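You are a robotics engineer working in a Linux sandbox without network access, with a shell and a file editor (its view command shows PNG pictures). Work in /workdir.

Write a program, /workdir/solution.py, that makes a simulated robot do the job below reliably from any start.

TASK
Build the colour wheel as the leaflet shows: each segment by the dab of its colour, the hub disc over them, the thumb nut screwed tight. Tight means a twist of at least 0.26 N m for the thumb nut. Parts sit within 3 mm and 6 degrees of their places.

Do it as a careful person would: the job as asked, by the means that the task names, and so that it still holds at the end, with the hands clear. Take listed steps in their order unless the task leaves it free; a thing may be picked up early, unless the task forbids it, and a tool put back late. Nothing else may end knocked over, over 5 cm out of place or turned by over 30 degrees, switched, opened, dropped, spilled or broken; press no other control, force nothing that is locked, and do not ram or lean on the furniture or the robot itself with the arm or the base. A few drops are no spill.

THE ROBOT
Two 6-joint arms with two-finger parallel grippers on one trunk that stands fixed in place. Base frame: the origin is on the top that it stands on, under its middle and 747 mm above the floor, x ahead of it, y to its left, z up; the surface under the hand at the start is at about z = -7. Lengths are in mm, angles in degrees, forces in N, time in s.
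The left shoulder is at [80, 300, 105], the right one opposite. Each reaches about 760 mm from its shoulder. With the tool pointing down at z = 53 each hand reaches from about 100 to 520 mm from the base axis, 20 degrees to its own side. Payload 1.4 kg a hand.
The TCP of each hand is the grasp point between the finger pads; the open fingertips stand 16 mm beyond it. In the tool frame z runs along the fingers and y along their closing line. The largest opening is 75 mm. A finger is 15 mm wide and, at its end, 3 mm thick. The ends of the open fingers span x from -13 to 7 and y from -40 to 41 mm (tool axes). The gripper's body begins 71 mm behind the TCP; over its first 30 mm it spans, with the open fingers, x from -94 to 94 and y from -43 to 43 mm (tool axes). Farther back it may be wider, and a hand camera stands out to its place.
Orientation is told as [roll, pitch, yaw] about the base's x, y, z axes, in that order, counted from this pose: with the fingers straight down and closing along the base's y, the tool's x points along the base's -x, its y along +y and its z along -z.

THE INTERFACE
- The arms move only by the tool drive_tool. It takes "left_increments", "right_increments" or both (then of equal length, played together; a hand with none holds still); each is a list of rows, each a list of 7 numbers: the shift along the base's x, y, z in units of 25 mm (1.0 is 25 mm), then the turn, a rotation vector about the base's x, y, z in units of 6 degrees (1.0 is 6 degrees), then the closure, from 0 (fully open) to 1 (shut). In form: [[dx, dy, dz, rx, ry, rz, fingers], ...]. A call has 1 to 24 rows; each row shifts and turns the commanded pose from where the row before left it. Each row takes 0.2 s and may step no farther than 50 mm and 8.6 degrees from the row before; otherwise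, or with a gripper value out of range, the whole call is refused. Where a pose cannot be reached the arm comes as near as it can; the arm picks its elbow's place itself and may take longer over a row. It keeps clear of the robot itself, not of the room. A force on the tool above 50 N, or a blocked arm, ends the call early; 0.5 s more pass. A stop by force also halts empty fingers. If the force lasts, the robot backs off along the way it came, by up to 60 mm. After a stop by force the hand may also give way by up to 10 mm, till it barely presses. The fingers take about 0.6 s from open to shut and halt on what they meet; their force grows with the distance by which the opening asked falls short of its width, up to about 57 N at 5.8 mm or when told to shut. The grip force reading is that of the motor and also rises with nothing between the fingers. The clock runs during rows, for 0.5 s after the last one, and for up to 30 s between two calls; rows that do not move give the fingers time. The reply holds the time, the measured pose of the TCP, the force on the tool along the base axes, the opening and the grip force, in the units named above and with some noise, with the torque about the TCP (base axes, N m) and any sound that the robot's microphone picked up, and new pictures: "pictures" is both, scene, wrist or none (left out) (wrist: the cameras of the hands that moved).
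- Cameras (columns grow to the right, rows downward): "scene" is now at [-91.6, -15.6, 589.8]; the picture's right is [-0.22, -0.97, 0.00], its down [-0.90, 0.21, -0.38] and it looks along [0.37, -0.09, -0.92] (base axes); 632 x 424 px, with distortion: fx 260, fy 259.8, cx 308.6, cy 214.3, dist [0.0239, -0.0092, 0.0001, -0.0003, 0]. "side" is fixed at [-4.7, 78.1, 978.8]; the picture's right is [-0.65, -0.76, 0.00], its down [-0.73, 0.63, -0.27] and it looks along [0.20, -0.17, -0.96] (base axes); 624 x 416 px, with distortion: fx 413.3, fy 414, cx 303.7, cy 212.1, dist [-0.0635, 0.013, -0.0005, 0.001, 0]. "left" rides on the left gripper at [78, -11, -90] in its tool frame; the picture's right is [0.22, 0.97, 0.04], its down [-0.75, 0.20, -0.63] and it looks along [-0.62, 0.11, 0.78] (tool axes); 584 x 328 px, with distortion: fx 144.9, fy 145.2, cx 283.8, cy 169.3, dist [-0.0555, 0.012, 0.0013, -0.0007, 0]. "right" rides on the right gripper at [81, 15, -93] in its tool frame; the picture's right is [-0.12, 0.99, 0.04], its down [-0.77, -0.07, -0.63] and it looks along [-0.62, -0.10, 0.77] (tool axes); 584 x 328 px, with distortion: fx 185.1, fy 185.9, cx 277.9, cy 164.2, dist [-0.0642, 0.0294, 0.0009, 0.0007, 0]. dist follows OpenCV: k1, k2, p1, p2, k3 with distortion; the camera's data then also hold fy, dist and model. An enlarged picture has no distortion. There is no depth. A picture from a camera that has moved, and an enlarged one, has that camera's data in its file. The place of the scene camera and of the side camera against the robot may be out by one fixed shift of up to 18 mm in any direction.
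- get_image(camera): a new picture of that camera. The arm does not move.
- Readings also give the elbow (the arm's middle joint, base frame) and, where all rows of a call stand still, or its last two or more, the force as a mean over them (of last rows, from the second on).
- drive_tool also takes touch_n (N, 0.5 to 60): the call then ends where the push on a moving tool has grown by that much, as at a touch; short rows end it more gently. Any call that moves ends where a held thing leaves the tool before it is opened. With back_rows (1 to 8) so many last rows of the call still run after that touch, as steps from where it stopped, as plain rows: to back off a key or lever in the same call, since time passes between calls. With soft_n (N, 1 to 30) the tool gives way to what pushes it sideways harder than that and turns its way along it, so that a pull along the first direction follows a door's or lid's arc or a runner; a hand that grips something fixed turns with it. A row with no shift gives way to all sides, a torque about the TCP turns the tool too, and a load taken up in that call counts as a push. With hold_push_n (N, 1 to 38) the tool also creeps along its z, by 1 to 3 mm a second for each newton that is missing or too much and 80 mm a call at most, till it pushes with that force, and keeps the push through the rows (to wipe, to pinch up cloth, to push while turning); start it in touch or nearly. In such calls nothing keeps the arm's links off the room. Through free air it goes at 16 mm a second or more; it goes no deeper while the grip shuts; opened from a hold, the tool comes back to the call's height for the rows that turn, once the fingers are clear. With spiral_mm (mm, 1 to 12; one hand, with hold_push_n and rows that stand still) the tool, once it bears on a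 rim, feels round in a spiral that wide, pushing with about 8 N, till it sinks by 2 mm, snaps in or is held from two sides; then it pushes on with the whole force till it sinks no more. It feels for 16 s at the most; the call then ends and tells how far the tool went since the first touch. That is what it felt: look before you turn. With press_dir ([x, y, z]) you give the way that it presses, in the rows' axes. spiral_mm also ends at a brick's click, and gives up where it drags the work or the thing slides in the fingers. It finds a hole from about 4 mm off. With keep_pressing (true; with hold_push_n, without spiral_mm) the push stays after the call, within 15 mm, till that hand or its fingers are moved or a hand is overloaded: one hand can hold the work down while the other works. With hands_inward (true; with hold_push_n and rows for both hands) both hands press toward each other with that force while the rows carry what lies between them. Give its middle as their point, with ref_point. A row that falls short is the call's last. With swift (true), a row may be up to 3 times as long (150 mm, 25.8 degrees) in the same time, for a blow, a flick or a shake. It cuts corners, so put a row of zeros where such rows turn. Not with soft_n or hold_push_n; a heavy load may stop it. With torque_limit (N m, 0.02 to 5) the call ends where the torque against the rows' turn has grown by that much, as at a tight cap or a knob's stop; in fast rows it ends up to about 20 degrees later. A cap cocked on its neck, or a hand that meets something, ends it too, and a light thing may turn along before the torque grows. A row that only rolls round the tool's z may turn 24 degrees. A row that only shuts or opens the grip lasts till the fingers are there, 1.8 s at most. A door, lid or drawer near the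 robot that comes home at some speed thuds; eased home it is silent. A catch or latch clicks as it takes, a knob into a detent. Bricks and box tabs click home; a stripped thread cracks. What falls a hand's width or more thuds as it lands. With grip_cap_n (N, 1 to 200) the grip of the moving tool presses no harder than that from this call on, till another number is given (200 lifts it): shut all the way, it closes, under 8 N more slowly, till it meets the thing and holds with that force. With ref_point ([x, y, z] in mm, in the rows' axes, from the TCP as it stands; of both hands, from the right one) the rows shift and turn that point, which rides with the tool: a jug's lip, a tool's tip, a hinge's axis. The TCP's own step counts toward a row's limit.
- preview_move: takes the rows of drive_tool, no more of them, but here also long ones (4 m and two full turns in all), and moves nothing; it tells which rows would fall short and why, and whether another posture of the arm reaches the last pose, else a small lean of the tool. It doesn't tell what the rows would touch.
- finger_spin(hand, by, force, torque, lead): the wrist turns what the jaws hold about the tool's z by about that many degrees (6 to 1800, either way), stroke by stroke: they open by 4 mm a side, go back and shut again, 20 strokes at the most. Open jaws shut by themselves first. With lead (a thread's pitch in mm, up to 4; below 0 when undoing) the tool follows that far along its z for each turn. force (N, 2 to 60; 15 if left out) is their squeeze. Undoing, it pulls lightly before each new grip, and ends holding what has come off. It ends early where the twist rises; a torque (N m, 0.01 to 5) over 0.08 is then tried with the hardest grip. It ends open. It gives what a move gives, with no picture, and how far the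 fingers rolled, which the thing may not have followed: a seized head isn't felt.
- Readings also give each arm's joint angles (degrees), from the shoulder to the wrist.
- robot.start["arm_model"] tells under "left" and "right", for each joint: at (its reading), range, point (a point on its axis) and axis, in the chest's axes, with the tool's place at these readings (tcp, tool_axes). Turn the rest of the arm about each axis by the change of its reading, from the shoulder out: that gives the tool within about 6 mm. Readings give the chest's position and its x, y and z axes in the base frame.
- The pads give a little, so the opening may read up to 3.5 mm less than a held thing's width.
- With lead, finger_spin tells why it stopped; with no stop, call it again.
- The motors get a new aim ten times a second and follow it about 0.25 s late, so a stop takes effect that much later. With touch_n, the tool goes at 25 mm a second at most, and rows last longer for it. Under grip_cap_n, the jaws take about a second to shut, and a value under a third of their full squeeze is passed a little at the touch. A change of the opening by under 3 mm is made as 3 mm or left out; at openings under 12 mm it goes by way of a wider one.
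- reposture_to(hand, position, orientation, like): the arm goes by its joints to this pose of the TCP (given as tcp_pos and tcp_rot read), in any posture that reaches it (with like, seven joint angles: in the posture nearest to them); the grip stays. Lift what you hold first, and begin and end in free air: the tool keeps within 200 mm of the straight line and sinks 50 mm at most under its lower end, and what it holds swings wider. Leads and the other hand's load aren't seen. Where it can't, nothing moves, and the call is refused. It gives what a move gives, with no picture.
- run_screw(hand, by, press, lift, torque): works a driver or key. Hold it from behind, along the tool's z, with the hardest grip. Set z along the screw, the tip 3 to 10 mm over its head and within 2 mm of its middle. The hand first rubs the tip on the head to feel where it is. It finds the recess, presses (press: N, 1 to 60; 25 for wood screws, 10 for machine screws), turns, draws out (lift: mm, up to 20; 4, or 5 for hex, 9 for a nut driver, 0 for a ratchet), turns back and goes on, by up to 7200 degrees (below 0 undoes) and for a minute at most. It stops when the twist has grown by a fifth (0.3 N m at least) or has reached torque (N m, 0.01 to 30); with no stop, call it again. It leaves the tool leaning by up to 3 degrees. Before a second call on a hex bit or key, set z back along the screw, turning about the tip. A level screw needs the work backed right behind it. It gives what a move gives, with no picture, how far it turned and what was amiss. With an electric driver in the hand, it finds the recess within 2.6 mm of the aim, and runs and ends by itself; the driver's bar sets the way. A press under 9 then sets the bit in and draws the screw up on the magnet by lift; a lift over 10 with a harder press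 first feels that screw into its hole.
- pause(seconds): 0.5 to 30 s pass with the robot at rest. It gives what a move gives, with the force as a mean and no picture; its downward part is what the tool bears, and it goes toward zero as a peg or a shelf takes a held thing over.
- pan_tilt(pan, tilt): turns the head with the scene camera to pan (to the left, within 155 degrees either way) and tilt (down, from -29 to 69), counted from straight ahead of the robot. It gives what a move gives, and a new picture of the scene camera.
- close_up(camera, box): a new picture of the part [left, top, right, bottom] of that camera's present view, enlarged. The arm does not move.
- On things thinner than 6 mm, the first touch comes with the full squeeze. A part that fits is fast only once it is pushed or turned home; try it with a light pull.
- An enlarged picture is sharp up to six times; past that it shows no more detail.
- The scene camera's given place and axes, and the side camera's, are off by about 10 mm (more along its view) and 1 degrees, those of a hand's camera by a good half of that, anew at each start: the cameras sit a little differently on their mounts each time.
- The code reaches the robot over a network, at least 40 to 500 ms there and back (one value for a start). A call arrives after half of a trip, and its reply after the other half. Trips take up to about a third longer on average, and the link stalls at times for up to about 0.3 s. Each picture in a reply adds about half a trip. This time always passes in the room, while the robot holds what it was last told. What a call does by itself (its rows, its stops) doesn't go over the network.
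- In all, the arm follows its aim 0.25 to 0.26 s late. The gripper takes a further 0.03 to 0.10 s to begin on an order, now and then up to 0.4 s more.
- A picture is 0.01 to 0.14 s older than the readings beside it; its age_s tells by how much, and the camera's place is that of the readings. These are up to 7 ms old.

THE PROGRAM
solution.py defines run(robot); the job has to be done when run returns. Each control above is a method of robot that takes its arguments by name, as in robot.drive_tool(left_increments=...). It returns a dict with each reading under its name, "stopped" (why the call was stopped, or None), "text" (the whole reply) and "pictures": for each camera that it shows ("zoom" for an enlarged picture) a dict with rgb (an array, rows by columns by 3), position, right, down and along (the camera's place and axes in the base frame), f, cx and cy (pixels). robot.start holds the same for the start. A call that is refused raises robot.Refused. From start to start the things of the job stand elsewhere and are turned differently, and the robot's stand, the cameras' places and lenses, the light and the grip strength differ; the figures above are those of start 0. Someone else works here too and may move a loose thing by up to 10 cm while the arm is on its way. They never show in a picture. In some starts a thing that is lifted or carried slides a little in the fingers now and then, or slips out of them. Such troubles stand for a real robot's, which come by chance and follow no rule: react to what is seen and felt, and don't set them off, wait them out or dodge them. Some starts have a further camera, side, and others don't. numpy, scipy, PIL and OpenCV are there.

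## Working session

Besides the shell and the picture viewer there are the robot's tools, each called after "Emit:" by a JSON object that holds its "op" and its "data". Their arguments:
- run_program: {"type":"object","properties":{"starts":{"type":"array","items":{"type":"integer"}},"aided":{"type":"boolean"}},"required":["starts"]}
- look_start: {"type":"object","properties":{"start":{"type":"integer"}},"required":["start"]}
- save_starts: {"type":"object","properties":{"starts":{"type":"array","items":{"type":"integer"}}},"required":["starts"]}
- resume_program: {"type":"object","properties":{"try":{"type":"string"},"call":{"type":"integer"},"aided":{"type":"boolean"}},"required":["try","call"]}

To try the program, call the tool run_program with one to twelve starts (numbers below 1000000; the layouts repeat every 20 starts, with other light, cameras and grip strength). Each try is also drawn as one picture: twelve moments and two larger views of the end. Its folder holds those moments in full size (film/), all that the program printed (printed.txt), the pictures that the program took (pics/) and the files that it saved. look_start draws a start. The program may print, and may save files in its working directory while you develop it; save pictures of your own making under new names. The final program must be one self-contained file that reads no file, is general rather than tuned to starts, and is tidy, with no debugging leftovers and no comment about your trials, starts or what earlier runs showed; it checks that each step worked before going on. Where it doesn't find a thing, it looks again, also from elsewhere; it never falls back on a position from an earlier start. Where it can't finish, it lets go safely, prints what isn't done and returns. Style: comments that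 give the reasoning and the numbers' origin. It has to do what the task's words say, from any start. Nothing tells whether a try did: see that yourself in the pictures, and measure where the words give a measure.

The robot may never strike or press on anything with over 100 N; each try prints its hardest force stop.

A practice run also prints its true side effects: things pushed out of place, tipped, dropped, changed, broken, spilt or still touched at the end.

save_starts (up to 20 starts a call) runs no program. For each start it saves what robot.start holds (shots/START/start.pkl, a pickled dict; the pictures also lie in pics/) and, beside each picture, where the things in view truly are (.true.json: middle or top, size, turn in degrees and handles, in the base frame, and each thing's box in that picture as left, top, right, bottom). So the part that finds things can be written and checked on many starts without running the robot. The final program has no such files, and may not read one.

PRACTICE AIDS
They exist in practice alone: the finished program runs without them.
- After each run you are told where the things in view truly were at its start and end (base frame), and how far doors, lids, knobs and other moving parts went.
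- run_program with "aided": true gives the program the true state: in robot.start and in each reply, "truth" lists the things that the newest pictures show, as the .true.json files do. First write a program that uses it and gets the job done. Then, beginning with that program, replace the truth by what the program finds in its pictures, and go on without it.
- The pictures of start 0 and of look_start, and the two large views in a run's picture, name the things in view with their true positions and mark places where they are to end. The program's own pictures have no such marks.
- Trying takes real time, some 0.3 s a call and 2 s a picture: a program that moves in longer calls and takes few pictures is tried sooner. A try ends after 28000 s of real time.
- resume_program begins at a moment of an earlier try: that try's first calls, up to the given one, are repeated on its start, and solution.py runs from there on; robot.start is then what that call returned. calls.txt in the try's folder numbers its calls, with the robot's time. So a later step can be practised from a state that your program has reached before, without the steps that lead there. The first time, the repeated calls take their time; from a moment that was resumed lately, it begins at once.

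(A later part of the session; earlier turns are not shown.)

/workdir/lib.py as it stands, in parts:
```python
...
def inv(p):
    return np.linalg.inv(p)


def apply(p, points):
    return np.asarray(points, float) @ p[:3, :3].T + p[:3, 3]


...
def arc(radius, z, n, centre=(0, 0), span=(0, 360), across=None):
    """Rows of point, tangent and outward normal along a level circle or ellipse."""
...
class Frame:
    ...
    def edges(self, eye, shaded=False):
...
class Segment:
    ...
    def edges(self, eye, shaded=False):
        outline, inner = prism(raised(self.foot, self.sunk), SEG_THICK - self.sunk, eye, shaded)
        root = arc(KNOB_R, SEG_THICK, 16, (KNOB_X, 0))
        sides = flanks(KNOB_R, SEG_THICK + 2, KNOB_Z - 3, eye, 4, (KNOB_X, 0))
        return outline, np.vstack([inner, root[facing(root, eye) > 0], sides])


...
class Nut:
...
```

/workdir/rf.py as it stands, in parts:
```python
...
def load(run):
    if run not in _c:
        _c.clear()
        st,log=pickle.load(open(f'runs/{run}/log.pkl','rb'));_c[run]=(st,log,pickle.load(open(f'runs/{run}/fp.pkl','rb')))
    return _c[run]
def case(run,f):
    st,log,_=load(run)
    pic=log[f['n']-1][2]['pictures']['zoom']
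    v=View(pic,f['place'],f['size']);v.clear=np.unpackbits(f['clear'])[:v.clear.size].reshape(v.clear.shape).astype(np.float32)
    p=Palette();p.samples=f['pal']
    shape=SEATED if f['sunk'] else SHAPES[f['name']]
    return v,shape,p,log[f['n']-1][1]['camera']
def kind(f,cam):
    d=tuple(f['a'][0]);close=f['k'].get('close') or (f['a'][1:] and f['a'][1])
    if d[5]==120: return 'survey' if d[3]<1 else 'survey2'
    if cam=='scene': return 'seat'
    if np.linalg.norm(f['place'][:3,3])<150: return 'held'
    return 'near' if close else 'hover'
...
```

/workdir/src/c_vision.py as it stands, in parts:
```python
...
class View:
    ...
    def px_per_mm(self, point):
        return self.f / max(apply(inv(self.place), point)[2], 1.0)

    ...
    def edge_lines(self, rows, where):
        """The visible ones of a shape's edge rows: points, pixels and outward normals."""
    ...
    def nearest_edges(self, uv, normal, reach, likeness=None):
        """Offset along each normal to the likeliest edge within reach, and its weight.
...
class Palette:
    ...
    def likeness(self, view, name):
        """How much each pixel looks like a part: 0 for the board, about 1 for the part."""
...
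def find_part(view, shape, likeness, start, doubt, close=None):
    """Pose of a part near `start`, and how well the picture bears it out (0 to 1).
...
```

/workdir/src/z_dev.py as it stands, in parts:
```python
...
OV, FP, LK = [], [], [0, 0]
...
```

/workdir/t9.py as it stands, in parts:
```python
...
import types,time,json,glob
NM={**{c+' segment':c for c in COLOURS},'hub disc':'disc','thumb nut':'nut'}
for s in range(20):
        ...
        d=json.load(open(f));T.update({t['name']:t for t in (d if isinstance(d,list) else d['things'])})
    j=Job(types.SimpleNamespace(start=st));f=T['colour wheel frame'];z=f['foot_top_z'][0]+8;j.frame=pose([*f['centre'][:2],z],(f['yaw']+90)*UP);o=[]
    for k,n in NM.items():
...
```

View /tmp/a.png

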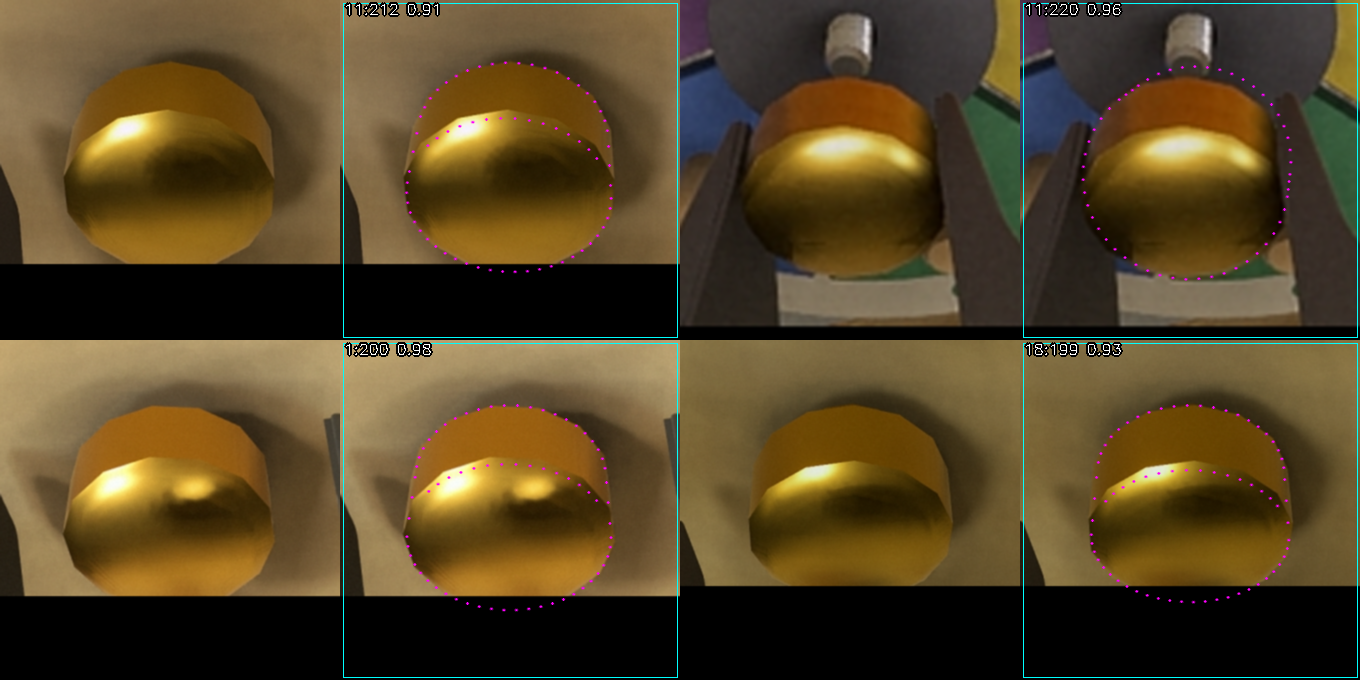

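```bash
cd /workdir && cat > s6.py <<'E'
from rf import *
C=[]
for d in sorted(glob.glob('runs/012_*')):
    run=d[5:];st,log,FP=load(run);got=set()
    for f in FP:
        k=kind(f,log[f['n']-1][1]['camera'])
        if f['name']=='nut' and k in('near','hover') and f['out'][1]>.8 and k not in got:
            got.add(k);v,sh,p,cam=case(run,f);C.append((v,p.likeness(v,'nut'),f['out'][0],k))
    t={x['name']:x for x in st['truth']};print(run,t['thumb nut']['size'],t['thumb nut']['foot_top_z'],t['colour wheel frame']['size'],round(FP[-1]['size'],3))
for cz in (7,8,8.5,9,9.5,10):
    L.COLLAR_Z=cz;L.NUT_Z=19.8;sh=Nut();sh.foot=arc(13.8,cz,48);out=[]
    for v,lk,w0,k in C:
        w,s=L.find_part(v,sh,lk,w0,(3,3,3,.02,.02,1))
        e=sh.edges(apply(inv(w),v.place[:3,3])/v.size);r=[]
        for rows in e:
            p,uv,n=v.edge_lines(rows,w);o,wt=v.nearest_edges(uv,n,1.2*v.px_per_mm(w[:3,3]));r.append(np.median(o[wt>0])/v.px_per_mm(w[:3,3]))
        out.append([s,*r,w[2,3]-w0[2,3]])
    out=np.array(out);print(cz,out[0::2].mean(0),out[1::2].mean(0),out.std(0))
E
python s6.py; awk -F'[][]' '$2>=283 && $2<=330' runs/012_start11/trace.txt | grep -vE "release|park|is_seated|DOWN|frame 1|NOTE|Nut 0.[05]" | cut -c1-140 | tail -42
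```

```text
012_start10 [28.0, 28.0, 19.0] [17.0, 36.0] [195.0, 195.0, 49.0] 0.971
012_start11 [29.0, 29.0, 20.0] [19.0, 39.0] [202.0, 202.0, 51.0] 1.008
012_start14 [29.0, 29.0, 20.0] [19.0, 38.0] [202.0, 202.0, 51.0] 1.007
012_start15 [28.0, 28.0, 19.0] [15.0, 34.0] [197.0, 197.0, 50.0] 0.981
012_start17 [28.0, 28.0, 20.0] [14.0, 34.0] [200.0, 200.0, 50.0] 0.998
012_start25 [27.0, 27.0, 19.0] [16.0, 35.0] [189.0, 189.0, 48.0] 0.946
012_start3 [27.0, 27.0, 19.0] [19.0, 37.0] [190.0, 190.0, 48.0] 0.951
012_start32 [28.0, 28.0, 19.0] [16.0, 35.0] [194.0, 194.0, 49.0] 0.969
012_start36 [27.0, 27.0, 19.0] [18.0, 37.0] [192.0, 192.0, 48.0] 0.959
012_start6 [27.0, 27.0, 19.0] [12.0, 31.0] [192.0, 192.0, 48.0] 0.959
012_start7 [28.0, 28.0, 20.0] [15.0, 35.0] [200.0, 200.0, 50.0] 1.0
012_start8 [28.0, 28.0, 19.0] [18.0, 37.0] [195.0, 195.0, 49.0] 0.974
7 [ 0.96 -0.01  0.75 -0.66] [ 0.91  0.04  0.81 -0.79] [0.04 0.03 0.23 0.38]
8 [ 0.98 -0.01  0.45  0.64] [0.93 0.02 0.55 0.37] [0.03 0.02 0.1  0.4 ]
8.5 [ 0.98 -0.02  0.28  1.29] [0.95 0.01 0.35 0.79] [0.02 0.02 0.1  0.41]
9 [ 0.98 -0.01  0.13  1.83] [0.98 0.01 0.14 1.32] [0.01 0.02 0.07 0.5 ]
9.5 [ 0.98 -0.    0.02  2.32] [ 0.99  0.01 -0.03  1.8 ] [0.01 0.02 0.06 0.52]
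10 [ 0.98  0.02 -0.09  2.8 ] [ 0.97  0.02 -0.21  2.28] [0.02 0.01 0.09 0.54]
[309]    move r 2 [ 4.  -1.2  3.2] [ 0.8 -0.3 -0.2] F [ 0.2  0.3 -0.5] T [-2 -2 -1] op 47.2 0.1 q46 [ 75. -31.] True
[310]   part Nut 0.26 [ 44.  -65.1   3.8][-0.1  0.   4.1] from start [-3.8  7.7  4.7] [-0.1  0.1  0. ]
[310] TROUBLE in grasp the nut is no longer where it was
[310] let_go nut right
[311]    move r 0 F [0.7 0.5 0.7] T [-1 -1  0] op 47.2 0.2 q46 [ 75. -31.] True
[312]    move r 2 [ 0.2  1.  -3.1] [ 0.2 -0.2  0. ] F [-1.9 -0.9 -1.6] T [ 0 -4  2] op 47.2 0.1 q46 [ 84. -31.] True
[313]    move r 2 [ 1.  -0.4  0.8] [-0.2  0.3  0.1] F [-0.3  0.  -1.2] T [-3 -3 -2] op 47.2 0.0 q46 [ 79. -11.] True
[313] survey nut
[315]   part Nut 0.83 [ 48.4 -72.5  -1. ][0.  0.  4.1] from start [-6.8  6.9 -1. ] [ 0. -0.  0.]
[315] grasp nut right
[316]    move r 2 [-1.7  1.2  2.2] [ 0.4 -0.3 -0.1] F [-0.9 -1.9  0.2] T [ 0 -1 -1] op 47.2 0.1 q46 [73. 56.] True
[317]   part Nut 0.30 [ 46.4 -73.8  -1.6][0.  0.  4.1] from start [-2.1 -1.2 -0.7] [-0.  0. -0.]
[317] TROUBLE in grasp the nut is no longer where it was
[317] let_go nut right
[318]    move r 0 F [-1.  -0.8 -0.2] T [-2 -3  0] op 47.2 0.1 q46 [73. 56.] True
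[319]    move r 2 [-0.9 -0.5 -0.1] [ 0.2 -0.2  0. ] F [-1.4 -0.9 -1.5] T [ 3  0 -1] op 47.2 0.0 q46 [84. 56.] True
[320]    move r 2 [ 1.1 -0.3 -0.7] [-0.7 -0.  -0.3] F [0.8 0.2 1.4] T [-4 -3 -6] op 47.2 0.1 q46 [ 78. -10.] True
[320] survey nut
[322]   part Nut 0.79 [ 48.3 -72.5  -0.9][ 0.  -0.   4.1] from start [-6.9  7.7 -0.9] [ 0. -0.  0.]
[322]   part Nut 0.74 [ 39.2 -69.1  12.3][ 6.3 -3.9  7.2] from start [-1.5  7.2 -7.9] [ 6.2 -4.1  3.2]
[322]   part Nut 0.61 [-37.4 -71.8   0. ][-0.   0.   4.2] from start [-0.3  7.5  0. ] [-0.   0.   0.1]
[322]   part Nut 0.75 [-43.1 -67.3  22.2][  8.1 -14.6  -2.6] from start [2.5 8.  1.5] [  7.6 -14.9  -6.6]
[323]   part Nut 0.62 [-1.2 13.4 25.3][0.8 0.4 4.4] from start [ 5.7 -1.9 -3.9] [0.8 0.4 0.3]
[323]   part Nut 0.66 [-17.2   4.4  45.1][-20.9  -2.6   3.9] from start [-7.2 -4.6  8.9] [-20.9  -1.8  -0.1]
[323]   part Nut 0.44 [ 19.  -41.9  49.8][ 3.3 -4.9  4.6] from start [ -0.4 -10.6  14.4] [ 3.1 -5.   0.5]
[323]   part Nut 0.46 [-59.9 -46.4  28.5][-0.4  0.3  3.7] from start [ 0.3 -2.5 -0.7] [-0.4  0.3 -0.3]
[323]   part Nut 0.48 [-65.2 -45.5  42.1][ 0.4 -4.9  3.1] from start [-2.7 -1.8  6.8] [ 0.3 -4.9 -1. ]
[324]   part Nut 0.62 [-1.9 13.7 26.2][ 1.  -0.   4.5] from start [ 4.2 -1.8 -3. ] [ 1.  -0.1  0.4]
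[324]   part Nut 0.63 [-17.1   3.9  47.2][-21.9  -6.7   3.9] from start [-8.9 -5.1 10.9] [-22.1  -5.9  -0.2]
[324]   part Nut 0.39 [  1.6 -64.2  28.1][-0.7 -1.2  3.2] from start [-2.7  2.6 -1.1] [-0.7 -1.2 -0.9]
[324]   part Nut 0.49 [ -1.3 -64.8  33.1][-0.3 20.9  3.9] from start [ 3.6  1.2 -3. ] [ 0.4 20.9 -0.1]
[324]   part Nut 0.43 [ 19.2 -49.8  54.9][-31.3 -10.5   3.3] from start [ -2.2 -10.3  17.4] [-31.7  -9.4  -0.7]
[325]   part Nut 0.78 [326.9 -18.5 -20.3][ 0.  -0.   4.1] from start [-1.1 -4.6 -0.1] [-0.  -0.   0.1]
[325]   part Nut 0.98 [324.  106.5 -20. ][ 0.  -0.   4.1] from start [-2.3 -0.1  0.1] [ 0.  -0.   0.1]
[325] grasp nut left
[326] TROUBLE in grasp stopped in row 18 (left hand): the force on the tool passed its limit at 72 N (the readings are from after the stop);
[326] let_go nut left
[327]    move l 0 F [0.2 1.8 5.8] T [-61   2  -3] op 47.2 0.0 q46 [ 80. -86.] True
[328]    move l 2 [ -0.7  -5.2 -15.2] [-2.7 -1.8 -1.6] F [ 4.3 -2.1 -0.7] T [ 0 -8 -1] op 47.2 0.0 q46 [ 82. -86.] True
[329]    move l 2 [2.5 0.9 3.9] [ 0.9 -0.2 -0.1] F [1.4 0.6 1.2] T [2 0 3] op 47.2 0.1 q46 [ 79. -16.] True
[329] survey nut
[330]   part Nut 0.45 [ 86.1 241.2  16.2][-5.9  9.1  4.5] from start [ 1.5 -5.1 -4.2] [-5.6  9.3  0.4]
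```

```bash
cd /workdir && cat build.sh && wc -l src/*.py && cat src/a_geom.py src/b_shapes.py
```

```text
cd /workdir; cat src/[0a-y]*.py > lib.py
if [ "$1" = final ]; then cp lib.py solution.py; elif [ -n "$1" ]; then cat lib.py src/z_$1.py > solution.py; fi
   59 src/a_geom.py
  154 src/b_shapes.py
  309 src/c_vision.py
  226 src/d_arm.py
  458 src/e_job.py
   66 src/z_dev.py
 1272 total
import contextlib
import copy

import cv2
import numpy as np
from scipy.optimize import least_squares
from scipy.spatial.transform import Rotation

# ---------------------------------------------------------------- poses
# A pose is a 4 x 4 matrix. Lengths are in mm and angles in degrees throughout.

UP = np.array([0.0, 0.0, 1.0])


def pose(shift=(0, 0, 0), turn=(0, 0, 0)):
    """Pose from a shift and a rotation vector."""
    out = np.eye(4)
    out[:3, :3] = cv2.Rodrigues(np.radians(np.asarray(turn, float)))[0]
    out[:3, 3] = shift
    return out


def yawed(angle):
    return pose(turn=(0, 0, angle))


def inv(p):
    return np.linalg.inv(p)


def apply(p, points):
    return np.asarray(points, float) @ p[:3, :3].T + p[:3, 3]


def about(point, turn):
    """Rotation about a point."""
    return pose(point, turn) @ pose(-np.asarray(point, float))


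def turn_of(p):
    return Rotation.from_matrix(p[:3, :3]).as_rotvec(degrees=True)


def yaw_of(p):
    return np.degrees(np.arctan2(p[1, 0] - p[0, 1], p[0, 0] + p[1, 1]))


def tilt_of(p):
    return np.degrees(np.arccos(np.clip(abs(p[2, 2]), 0, 1)))


def wrap(angle):
    return (angle + 180) % 360 - 180


def norm(v):
    return np.linalg.norm(v, axis=-1)


# ---------------------------------------------------------------- the kit's shapes
# Sizes are measured from enlarged pictures, for a frame 200 mm square. The whole kit
# differs from that by one factor, which the calibration finds.

COLOURS = ("red", "orange", "yellow", "green", "blue", "purple")  # the leaflet's order
DAB_ANGLE = {c: -60.0 * i for i, c in enumerate(COLOURS)}  # clockwise, as on the leaflet

# Frame: origin on the board under the stud, x toward the red dab.
FRAME_HALF, BASE_Z, FLOOR_Z, RIB_Z, RING_Z = 100.0, 17.0, 17.5, 25.0, 25.5
RING_IN, RING_OUT, RIB_HALF = 80.55, 98.5, 1.45
DAB_R, DAB_ALONG, DAB_ACROSS, DAB_Z = 89.6, 12.0, 6.0, 25.8
BOSS_R, BOSS_Z, STUD_Z = 13.3, 29.7, 50.5
# Segment: origin on its underside at the middle of its arc's circle, x toward the arc.
SEG_R, SEG_THICK, SEG_CORNER, SEG_TIP = 79.25, 11.1, (69.5, 38.0), (13.9, 5.9)
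KNOB_X, KNOB_R, KNOB_Z = 54.2, 6.95, 29.1
SEG_SEAT = 0.65  # this far out from the stud, a segment has even play all round
# Disc and nut: origin in the middle of the underside.
DISC_R, DISC_THICK, DISC_HOLE, DISC_REST = 26.3, 8.7, 4.7, 6.8
NUT_R, NUT_Z, COLLAR_R, COLLAR_Z = 13.8, 19.5, 8.5, 7.0


def arc(radius, z, n, centre=(0, 0), span=(0, 360), across=None):
    """Rows of point, tangent and outward normal along a level circle or ellipse."""
    a = np.radians(span[0] + (span[1] - span[0]) * (np.arange(n) + 0.5) / n)
    c, s, zero, ry = np.cos(a), np.sin(a), np.zeros(n), across or radius
    rows = np.c_[centre[0] + radius * c, centre[1] + ry * s, zero + z,
                 -radius * s, ry * c, zero, ry * c, radius * s, zero]
    rows[:, 3:] /= norm(rows[:, 3:6])[:, None]
    return rows


def line(a, b, z, n):
    """The same rows along a level line; outward is to its right."""
    a, b = np.array(a, float), np.array(b, float)
    dx, dy = (b - a) / norm(b - a)
    points = a + np.outer((np.arange(n) + 0.5) / n, b - a)
    return np.c_[points, np.tile([z, dx, dy, 0, dy, -dx, 0], (n, 1))]


def flanks(radius, z0, z1, eye, n, centre=(0, 0)):
    """The same rows along the two side outlines of an upright cylinder."""
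    to_eye = eye[:2] - centre
    graze = np.arccos(min(1.0, radius / norm(to_eye)))
    rows = []
    for a in np.arctan2(to_eye[1], to_eye[0]) + np.array([-graze, graze]):
        c, s = np.cos(a), np.sin(a)
        rows += [[centre[0] + radius * c, centre[1] + radius * s, z, 0, 0, 1, c, s, 0]
                 for z in np.linspace(z0, z1, n)]
    return np.array(rows)


def turned(rows, angle):
    return (rows.reshape(-1, 3) @ yawed(angle)[:3, :3].T).reshape(rows.shape)


def raised(rows, dz):
    return rows + np.r_[0, 0, dz, np.zeros(6)]


def facing(rows, eye):
    """How far the eye stands in front of the wall that belongs to each row."""
    return ((eye - rows[:, :3]) * rows[:, 6:]).sum(1)


def prism(foot, height, eye, shaded):
    """The edges at which a prism's colour ends, as the eye sees it, and its other edges.

    If its sides are `shaded`, only the top shows the colour."""
    front = facing(foot, eye)
    top = raised(foot, height)
    if shaded:
        return top, foot[front > 0.25 * norm(eye)]
    return np.vstack([foot[front > 0], top[front <= 0]]), top[front > 0.25 * norm(eye)]


class Frame:
    """edges(eye) gives the edges where the colour changes, then all other sharp ones."""
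    middle = np.array([0, 0, RING_Z])
    dab = arc(DAB_ACROSS, DAB_Z, 20, (DAB_R, 0), across=DAB_ALONG)

    def edges(self, eye, shaded=False):
        rib = np.vstack([line((20, y), (74, y), RIB_Z, 7) for y in (-RIB_HALF, RIB_HALF)])
        corner = np.vstack([line((FRAME_HALF, y), (FRAME_HALF, 1.5 * y), BASE_Z, 4)
                            for y in (-64, 64)])
        others = [arc(RING_IN, RING_Z, 60), arc(RING_OUT, RING_Z, 72), arc(BOSS_R, BOSS_Z, 18)]
        others += [turned(rib, a) for a in range(30, 360, 60)]
        others += [turned(corner, a) for a in range(0, 360, 90)]
        return np.vstack([turned(self.dab, a) for a in DAB_ANGLE.values()]), np.vstack(others)


class Segment:
    """`sunk` is how much of its height a pocket hides."""
    middle = np.array([50.0, 0, SEG_THICK])
    handle = np.array([KNOB_X, 0, SEG_THICK + 2.5])  # the lowest that the fingertips go
    rest_z, width, waist = 0.0, 2 * KNOB_R, SEG_THICK / 2
    opening = width + 20
    look_alike = (0, 120, 240)  # it is nearly an equilateral triangle

    def __init__(self, sunk=0.0):
        self.sunk = sunk
        (cx, cy), (tx, ty) = SEG_CORNER, SEG_TIP
        half = np.degrees(np.arctan2(cy, cx))
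        self.foot = np.vstack([line((tx, -ty), (cx, -cy), 0, 22),
                               arc(SEG_R, 0, 26, span=(-half, half)),
                               line((cx, cy), (tx, ty), 0, 22), line((tx, ty), (tx, -ty), 0, 4)])
        knob = arc(KNOB_R, SEG_THICK, 12, (KNOB_X, 0))
        self.solids = [np.vstack([self.foot, raised(self.foot, SEG_THICK)])[:, :3],
                       np.vstack([knob, raised(knob, KNOB_Z - SEG_THICK)])[:, :3]]

    def edges(self, eye, shaded=False):
        outline, inner = prism(raised(self.foot, self.sunk), SEG_THICK - self.sunk, eye, shaded)
        root = arc(KNOB_R, SEG_THICK, 16, (KNOB_X, 0))
        sides = flanks(KNOB_R, SEG_THICK + 2, KNOB_Z - 3, eye, 4, (KNOB_X, 0))
        return outline, np.vstack([inner, root[facing(root, eye) > 0], sides])


class Disc:
    middle = np.array([0, 0, DISC_THICK / 2])
    handle = np.array([0, 0, 0.5])
    rest_z, width, waist, look_alike = DISC_REST, 2 * DISC_R, DISC_THICK / 2, (0,)
    opening = width + 20
    foot = arc(DISC_R, 0, 60)
    solids = [np.vstack([foot, raised(foot, DISC_THICK)])[:, :3]]

    def edges(self, eye, shaded=False):
        outline, inner = prism(self.foot, DISC_THICK, eye, shaded)
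        return outline, np.vstack([inner, arc(DISC_HOLE, DISC_THICK, 20)])


class Nut:
    middle = np.array([0, 0, (COLLAR_Z + NUT_Z) / 2])
    handle = np.array([0, 0, 4.0])
    rest_z, width, waist, look_alike = 0.0, 2 * NUT_R, (COLLAR_Z + NUT_Z) / 2, (0,)
    opening = width + 20
    foot = arc(NUT_R, COLLAR_Z, 48)
    solids = [np.vstack([arc(COLLAR_R, 0, 12), foot, raised(foot, NUT_Z - COLLAR_Z)])[:, :3]]

    def edges(self, eye, shaded=False):
        outline, inner = prism(self.foot, NUT_Z - COLLAR_Z, eye, shaded)
        return np.vstack([outline, flanks(NUT_R, COLLAR_Z + 2, NUT_Z - 2, eye, 3)]), inner


FRAME, SEATED = Frame(), Segment(sunk=RIB_Z - FLOOR_Z)
SHAPES = {**dict.fromkeys(COLOURS, Segment()), "disc": Disc(), "nut": Nut()}

# One finger in tool axes, as slices of z, span in x and thickness from its pad outward.
FINGER = np.array([[(x, y, z) for x in span for y in (0, thick)] for z, span, thick in
                   ((16, (-6, 7), 3.5), (-5, (-20, 7), 8), (-20, (-30, 5), 17), (-60, (-55, -5), 35))])


def fingers(opening):
    return np.array([(FINGER + [0, opening / 2, 0]) * [1, side, 1] for side in (-1, 1)])
```

```bash
cd /workdir && cat src/c_vision.py
```

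```text
# ---------------------------------------------------------------- seeing

def tint_of(rgb):
    """Colour without brightness, as a complex number: its angle is the hue.

    The 30 grey levels added to the sum keep the grain of dark places from counting."""
    r, g, b = np.moveaxis(np.asarray(rgb, np.float32), -1, 0)
    return ((2 * r - g - b) / np.sqrt(6) + 1j * (g - b) / np.sqrt(2)) / (r + g + b + 30)


def camera_pose(picture):
    out = pose(picture["position"])
    axes = np.array([picture["right"], picture["down"], picture["along"]]).T
    out[:3, :3] = Rotation.from_matrix(axes).as_matrix()
    return out


def sample(image, uv):
    """Values of an image at pixel positions (an array of one or two dimensions of them)."""
    grid = np.ascontiguousarray(uv.reshape(len(uv), -1, 2), np.float32)
    values = cv2.remap(image, grid, None, cv2.INTER_LINEAR, borderMode=cv2.BORDER_REPLICATE)
    return values.reshape(uv.shape[:-1] + image.shape[2:])


class View:
    """An enlarged picture (so without distortion) and where its camera is believed to be."""

    def __init__(self, picture, place, size):
        self.rgb = cv2.GaussianBlur(np.asarray(picture["rgb"], np.float32), (0, 0), 0.7)
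        self.tint = tint_of(cv2.GaussianBlur(self.rgb, (0, 0), 0.8))
        self.f, self.centre = picture["f"], np.array([picture["cx"], picture["cy"]])
        self.place, self.size = place, size
        self.clear = np.zeros(self.tint.shape, np.float32)  # 0 where something is in the way
        self.clear[3:-3, 3:-3] = 1

    def in_axes_of(self, thing):
        """The same view for poses that are given in the axes of a thing."""
        other = copy.copy(self)
        other.place = inv(thing) @ self.place
        return other

    def pixels(self, points):
        q = apply(inv(self.place), points)
        return self.centre + self.f * q[..., :2] / np.maximum(q[..., 2:], 1.0)

    def px_per_mm(self, point):
        return self.f / max(apply(inv(self.place), point)[2], 1.0)

    def on_level(self, uv, z):
        """The point at height z that a pixel shows."""
        ray = self.place[:3, :3] @ np.r_[(uv - self.centre) / self.f, 1]
        return self.place[:3, 3] + ray * (z - self.place[2, 3]) / ray[2]

    def hull(self, points, grow=0):
        """Mask of what a convex solid covers, widened by some pixels."""
        mask = np.zeros(self.clear.shape, np.uint8)
        corners = cv2.convexHull(np.clip(self.pixels(points), -1e4, 1e4).round().astype(np.int32))
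        cv2.fillConvexPoly(mask, corners, 1)
        if grow >= 1:
            cv2.polylines(mask, [corners], True, 1, int(2 * grow))
        return mask > 0

    def hide(self, points, margin):
        self.clear[self.hull(points, 2 + margin * self.px_per_mm(points.mean(0)))] = 0

    def without(self, parts):
        """The same view with some parts (shape and pose of each) masked out."""
        other = copy.copy(self)
        other.clear = self.clear.copy()
        for shape, where in parts:
            for solid in shape.solids:
                other.hide(apply(where, solid * self.size), 1.0)
        return other

    def edge_lines(self, rows, where):
        """The visible ones of a shape's edge rows: points, pixels and outward normals."""
        points = apply(where, rows[:, :3] * self.size)
        uv = self.pixels(points)
        along = self.pixels(points + 0.05 * rows[:, 3:6] @ where[:3, :3].T) - uv
        out = self.pixels(points + 0.05 * rows[:, 6:] @ where[:3, :3].T) - uv
        normal = along[:, ::-1] * [1, -1] / (norm(along)[:, None] + 1e-9)
        normal *= np.where((normal * out).sum(1) < 0, -1, 1)[:, None]
        seen = sample(self.clear, uv) > 0.99
        return rows[seen, :3] * self.size, uv[seen], normal[seen]

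    def nearest_edges(self, uv, normal, reach, likeness=None):
        """Offset along each normal to the likeliest edge within reach, and its weight.

        With `likeness`, only an edge across which that falls counts."""
        steps = np.arange(-np.ceil(reach) - 1.5, np.ceil(reach) + 1.6, 0.5)
        grid = uv[:, None] + normal[:, None] * steps[:, None]
        profile = sample(self.rgb, grid)
        slope = norm(profile[:, :-2] - profile[:, 2:])
        before, at, after = slope[:, :-2], slope[:, 1:-1], slope[:, 2:]
        steps, grid = steps[2:-2], grid[:, 2:-2]
        # Grain alone gives slopes of up to 3 grey levels a pixel.
        peak = (at >= before) & (at > after) & (at > 3) & (sample(self.clear, grid) > 0.99)
        weight = peak * np.clip(at / 9, 0, 1)
        if likeness is not None:
            fall = sample(likeness, grid - 4 * normal[:, None]) - sample(likeness, grid + 3 * normal[:, None])
            weight *= np.clip(2 * fall - 0.3, 0, 1)
        pick = (np.arange(len(uv)), (weight * np.sqrt(at) * np.exp(-(steps / reach) ** 2)).argmax(1))
        bend = np.minimum(before[pick] - 2 * at[pick] + after[pick], -1e-9)
        return steps[pick[1]] + np.clip(0.25 * (before[pick] - after[pick]) / bend, -0.25, 0.25), weight[pick]


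def fit_pose(view, shape, start, likeness, reach, doubt, expected=None, shaded=False):
    """Fit a shape's edges to the picture, beginning within `reach` mm of them.

    The first rounds follow the outline in `likeness` (high where the shape's colour is),
    which shadows and side faces don't disturb; the last ones take every sharp edge.
    `doubt` holds the spreads of shift and turn (base axes) about the expected pose.
    Returns the pose and the share of its outline that the picture bears out."""
    where, middle = start, shape.middle * view.size
    expected = start if expected is None else expected
    scale = view.px_per_mm(apply(start, middle))
    rounds = [(max(reach * scale * k, 2.5), True) for k in (1, 1, 0.6, 0.4, 0.25, 0.15)]
    rounds += [(2.0, False), (1.5, False), (1.5, False)]
    prior = np.diag(1 / np.asarray(doubt, float) ** 2)
    support = {}
    for pixels, by_colour in rounds:
        outline, others = shape.edges(apply(inv(where), view.place[:3, 3]) / view.size, shaded)
        points, uv, normal = view.edge_lines(outline if by_colour else np.vstack([outline, others]), where)
        if len(points) < 12:
            return where, 0.0
        offset, weight = view.nearest_edges(uv, normal, pixels, likeness if by_colour else None)
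        found = uv + normal * offset[:, None]
        spread = pixels / 4
        for _ in range(4):
            world, pivot = apply(where, points), apply(where, middle)
            uv = view.pixels(world)
            miss = ((found - uv) * normal).sum(1)
            by_shift = np.stack([((view.pixels(world + 0.01 * e) - uv) * normal).sum(1) / 0.01
                                 for e in np.eye(3)], 1)
            slopes = np.c_[by_shift, np.radians(np.cross(world - pivot, by_shift))]
            w = weight / (1 + (miss / spread) ** 2) / (2 * spread) ** 2
            drift = np.r_[pivot - apply(expected, middle), turn_of(where @ inv(expected))]
            step = np.linalg.solve((slopes.T * w) @ slopes + prior, (slopes.T * w) @ miss - prior @ drift)
            where = pose(step[:3]) @ about(pivot, step[3:]) @ where
        support[by_colour] = np.mean((weight > 0) & (np.abs(miss) < max(1.2, 0.6 * scale)))
    return where, float(np.sqrt(support[True] * support[False]))


def search_pose(view, start, middle, points, merit, doubt, tries=3000):
    """The pose near `start` whose projected points have most merit (cross-entropy search)."""
    rng = np.random.default_rng(0)
    pivot = apply(start, middle * view.size)
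    arms = apply(start, points * view.size) - pivot
    doubt = np.asarray(doubt, float)
    steps = rng.normal(size=(tries, 6)) * doubt
    for shrink in (0.4, 0.25, 0.15, 0.08, 0.04, 0):
        turns = Rotation.from_rotvec(steps[:, 3:], degrees=True).as_matrix()
        world = pivot + steps[:, None, :3] + arms @ turns.transpose(0, 2, 1)
        best = steps[np.argsort(-merit(view.pixels(world)))[:25]]
        steps = np.vstack([best, np.repeat(best, 24, 0) + rng.normal(size=(600, 6)) * doubt * shrink])
    return pose(best[0, :3]) @ about(pivot, best[0, 3:]) @ start


# Hues of the six paints against a neutral ground, as angles of tint_of.
PAINT_HUE = dict(zip(COLOURS, (-3, 22, 48, 140, 213, 280)))
CREAM = 0.012 + 0.02j  # the frame's tint in average light


def painted(view):
    """How much more colourful each pixel is than the frame's cream, 0 to 1."""
    return np.clip((np.abs(view.tint - CREAM) - 0.03) / 0.12, 0, 1).astype(np.float32)


def search_frame(view, start, doubt, tries=12000):
    """Rough pose of the frame: each dab on its paint, with plain ring on both sides of it."""
    blur = 2.5 * view.px_per_mm(start[:3, 3])
    paint = painted(view)
    hue = np.degrees(np.angle(view.tint - CREAM))
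    maps = [paint * np.exp(-(wrap(hue - PAINT_HUE[c]) / 25) ** 2) for c in COLOURS]
    bright = np.clip(view.rgb.mean(2) / np.percentile(view.rgb, 90) * 4 - 1.6, 0, 1)
    *maps, plain = [cv2.GaussianBlur((m * view.clear).astype(np.float32), (0, 0), blur)
                    for m in maps + [(1 - paint) * bright]]
    spots = [(DAB_R, 0), (DAB_R, -16), (DAB_R, 16), (DAB_R - 18, 0)]
    points = np.array([apply(yawed(DAB_ANGLE[c] + a), (r, 0, DAB_Z)) for c in COLOURS for r, a in spots])

    def merit(uv):
        ring = sample(plain, uv).reshape(len(uv), 6, 4)[:, :, 1:].mean(2)
        return sum(np.sqrt(sample(m, uv[:, 4 * i])) * ring[:, i] for i, m in enumerate(maps))

    return search_pose(view, start, FRAME.middle, points, merit, doubt, tries)


class Palette:
    """The colours as one camera shows them, learnt from the dabs and the board."""

    def __init__(self):
        self.samples = {}

    def learn(self, view, frame):
        spots = {c: apply(yawed(a), [(DAB_R, y, DAB_Z) for y in (-6, 0, 6)]) for c, a in DAB_ANGLE.items()}
        spots["ring"] = arc(DAB_R, RING_Z, 12)[:, :3]
        spots["board"] = np.vstack([line((x, -110), (x, 110), 0, 15)[:, :3] for x in (125, 150)])
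        for name, points in spots.items():
            uv = view.pixels(apply(frame, points * view.size))
            self.samples.setdefault(name, []).extend(sample(view.rgb, uv)[sample(view.clear, uv) > 0.99])

    def rgb(self, name):
        return np.median(self.samples[name], 0)

    def likeness(self, view, name):
        """How much each pixel looks like a part: 0 for the board, about 1 for the part."""
        ring, wood = tint_of(self.rgb("ring")), tint_of(self.rgb("board"))
        if name == "disc":  # dark grey; the wood tells the colour cast where the ring is burnt out
            dark = 3 - 4 * view.rgb.max(2) / self.rgb("ring").max()
            grey = 2 - np.abs(view.tint - (ring + wood - 0.056 - 0.057j) / 2) / 0.033
            return (np.clip(dark, 0, 1) * np.clip(grey, 0, 1)).astype(np.float32)
        paints = ("orange", "yellow") if name == "nut" else (name,)  # brass lies between these
        own = np.mean([tint_of(self.rgb(c)) for c in paints]) - ring
        if name == "nut":
            own *= max(1.0, 0.22 / abs(own))  # bright light washes out the paint, but not the brass
        tint = (view.tint - ring) / own
        board = np.clip(((wood - ring) / own).real, 0, 0.7)
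        # The warm paints are only some 22 degrees of hue apart. The cool ones are 65 apart,
        # and light off the wood turns the hue of their sides by 30.
        spread = 28 if name == "nut" else 14 if name in ("red", "orange", "yellow") else 42
        match = np.exp(-(np.angle(tint, deg=True) / spread) ** 4)
        return (np.clip((tint.real - board) / (1 - board), 0, 2.5) * match).astype(np.float32)


def find_part(view, shape, likeness, start, doubt, close=None):
    """Pose of a part near `start`, and how well the picture bears it out (0 to 1).

    With `close`, a fit within those narrower spreads is preferred as long as the picture
    bears it out nearly as well. Without, turns that look alike are tried too."""
    rim = shape.foot[::2].copy()
    rim[:, 2] = shape.waist
    inside, outside = (rim[:, :3] + d * rim[:, 6:] for d in (-4, 5))
    free = np.array([1, 1, 1, 1, 1, 1 if shape.look_alike[1:] else 0.001])  # a round part shows no yaw
    # A hidden place speaks neither for the part nor much against it.
    soft = cv2.GaussianBlur(np.where(view.clear > 0, likeness, np.float32(0.3)), (0, 0),
                            2 * view.px_per_mm(apply(start, shape.middle)))

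    def merit(uv):
        values = sample(soft, uv)
        return values[:, :len(rim)].mean(1) - values[:, len(rim):].mean(1)

    def seen_values(where, points):
        uv = view.pixels(apply(where, points * view.size))
        return sample(likeness, uv)[sample(view.clear, uv) > 0.5]

    def search(near, spread):
        return search_pose(view, near, shape.middle, np.vstack([inside, outside]), merit, free * spread, 1500)

    def fit(first, reach, spread, expected):
        return best_of(fit_pose(view, shape, first, scaled, reach, free * spread, expected, shaded)
                       for shaded in (False, True))

    rough = search(start, doubt)
    # Shade and glare change how strong the colour is, so scale it to what this picture shows.
    own, ground = (seen_values(rough, points) for points in (inside, outside))
    if min(len(own), len(ground)) < 0.4 * len(rim) or np.median(own) < np.median(ground) + 0.2:
        return rough, 0.0
    scaled = np.clip((likeness - np.median(ground)) / (np.median(own) - np.median(ground)), 0, 1)
    if close:
        near, far = fit(start, 1.5, close, start), fit(rough, 4, doubt, start)
        return far if far[1] > near[1] + 0.1 else near
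    pivot = shape.middle * view.size
    guesses = [search(rough @ about(pivot, angle * UP), np.minimum(doubt, 5)) for angle in shape.look_alike]
    return best_of(fit(guess, 4, doubt, start @ about(pivot, yaw_of(inv(start) @ guess) * UP))
                   for guess in guesses)


def best_of(finds):
    return max(finds, key=lambda find: find[1])


def spot_part(view, shape, likeness, area, count=3):
    """Pixels within the area (its corners) where a patch of the part's size stands out most."""
    radius = norm(shape.foot[:, :2] - shape.middle[:2]).min() * view.px_per_mm(area.mean(0))
    near, far = (cv2.GaussianBlur(likeness * view.clear, (0, 0), k * radius) for k in (0.5, 1.3))
    contrast = np.where(view.hull(area), near - 1.2 * far, -1).astype(np.float32)
    for _ in range(count):
        pixel = cv2.minMaxLoc(contrast)[3]
        yield np.array(pixel)
        if cv2.circle(contrast, pixel, int(2 * radius), -1, cv2.FILLED).max() < 0.08:
            return


def find_fingertip(view, tool, tip):
    """Pixel of a fingertip that stands dark against the frame, or None.

    A patch along the finger is split into dark and light; the tip is the middle of
    the last 1.5 mm of the dark wedge that comes in from the hand's side."""
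    centre, behind = view.pixels(apply(tool, [tip, tip - 10 * UP]))
    ahead = (centre - behind) / norm(centre - behind)
    axes = np.array([ahead, [-ahead[1], ahead[0]]]) * view.px_per_mm(apply(tool, tip))
    grey = view.rgb.max(2)
    for half, step in ((24, 0.3), (5, 0.08)):
        grid = np.moveaxis(np.mgrid[-half:half:step, -half:half:step], 0, -1)
        patch = sample(grey, centre + grid @ axes)
        rear = patch[:len(patch) // 8]
        low = np.percentile(rear, 8)
        level = low + (0.3 if half > 10 else 0.45) * (np.median(patch[len(patch) // 2:]) - low)
        dark = cv2.morphologyEx((patch < level).astype(np.uint8), cv2.MORPH_OPEN, np.ones((5, 5)))
        labels = cv2.connectedComponents(dark)[1]
        counts = np.bincount(labels[0], minlength=2)[1:]
        wedge = grid[labels == 1 + counts.argmax()]
        if not counts.any() or wedge[:, 0].max() > half - 1:
            return None
        end = wedge[wedge[:, 0] > wedge[:, 0].max() - 1.5]
        centre = centre + end.mean(0) @ axes
    return centre if 1.5 < np.ptp(end[:, 1]) < 6 else None
```

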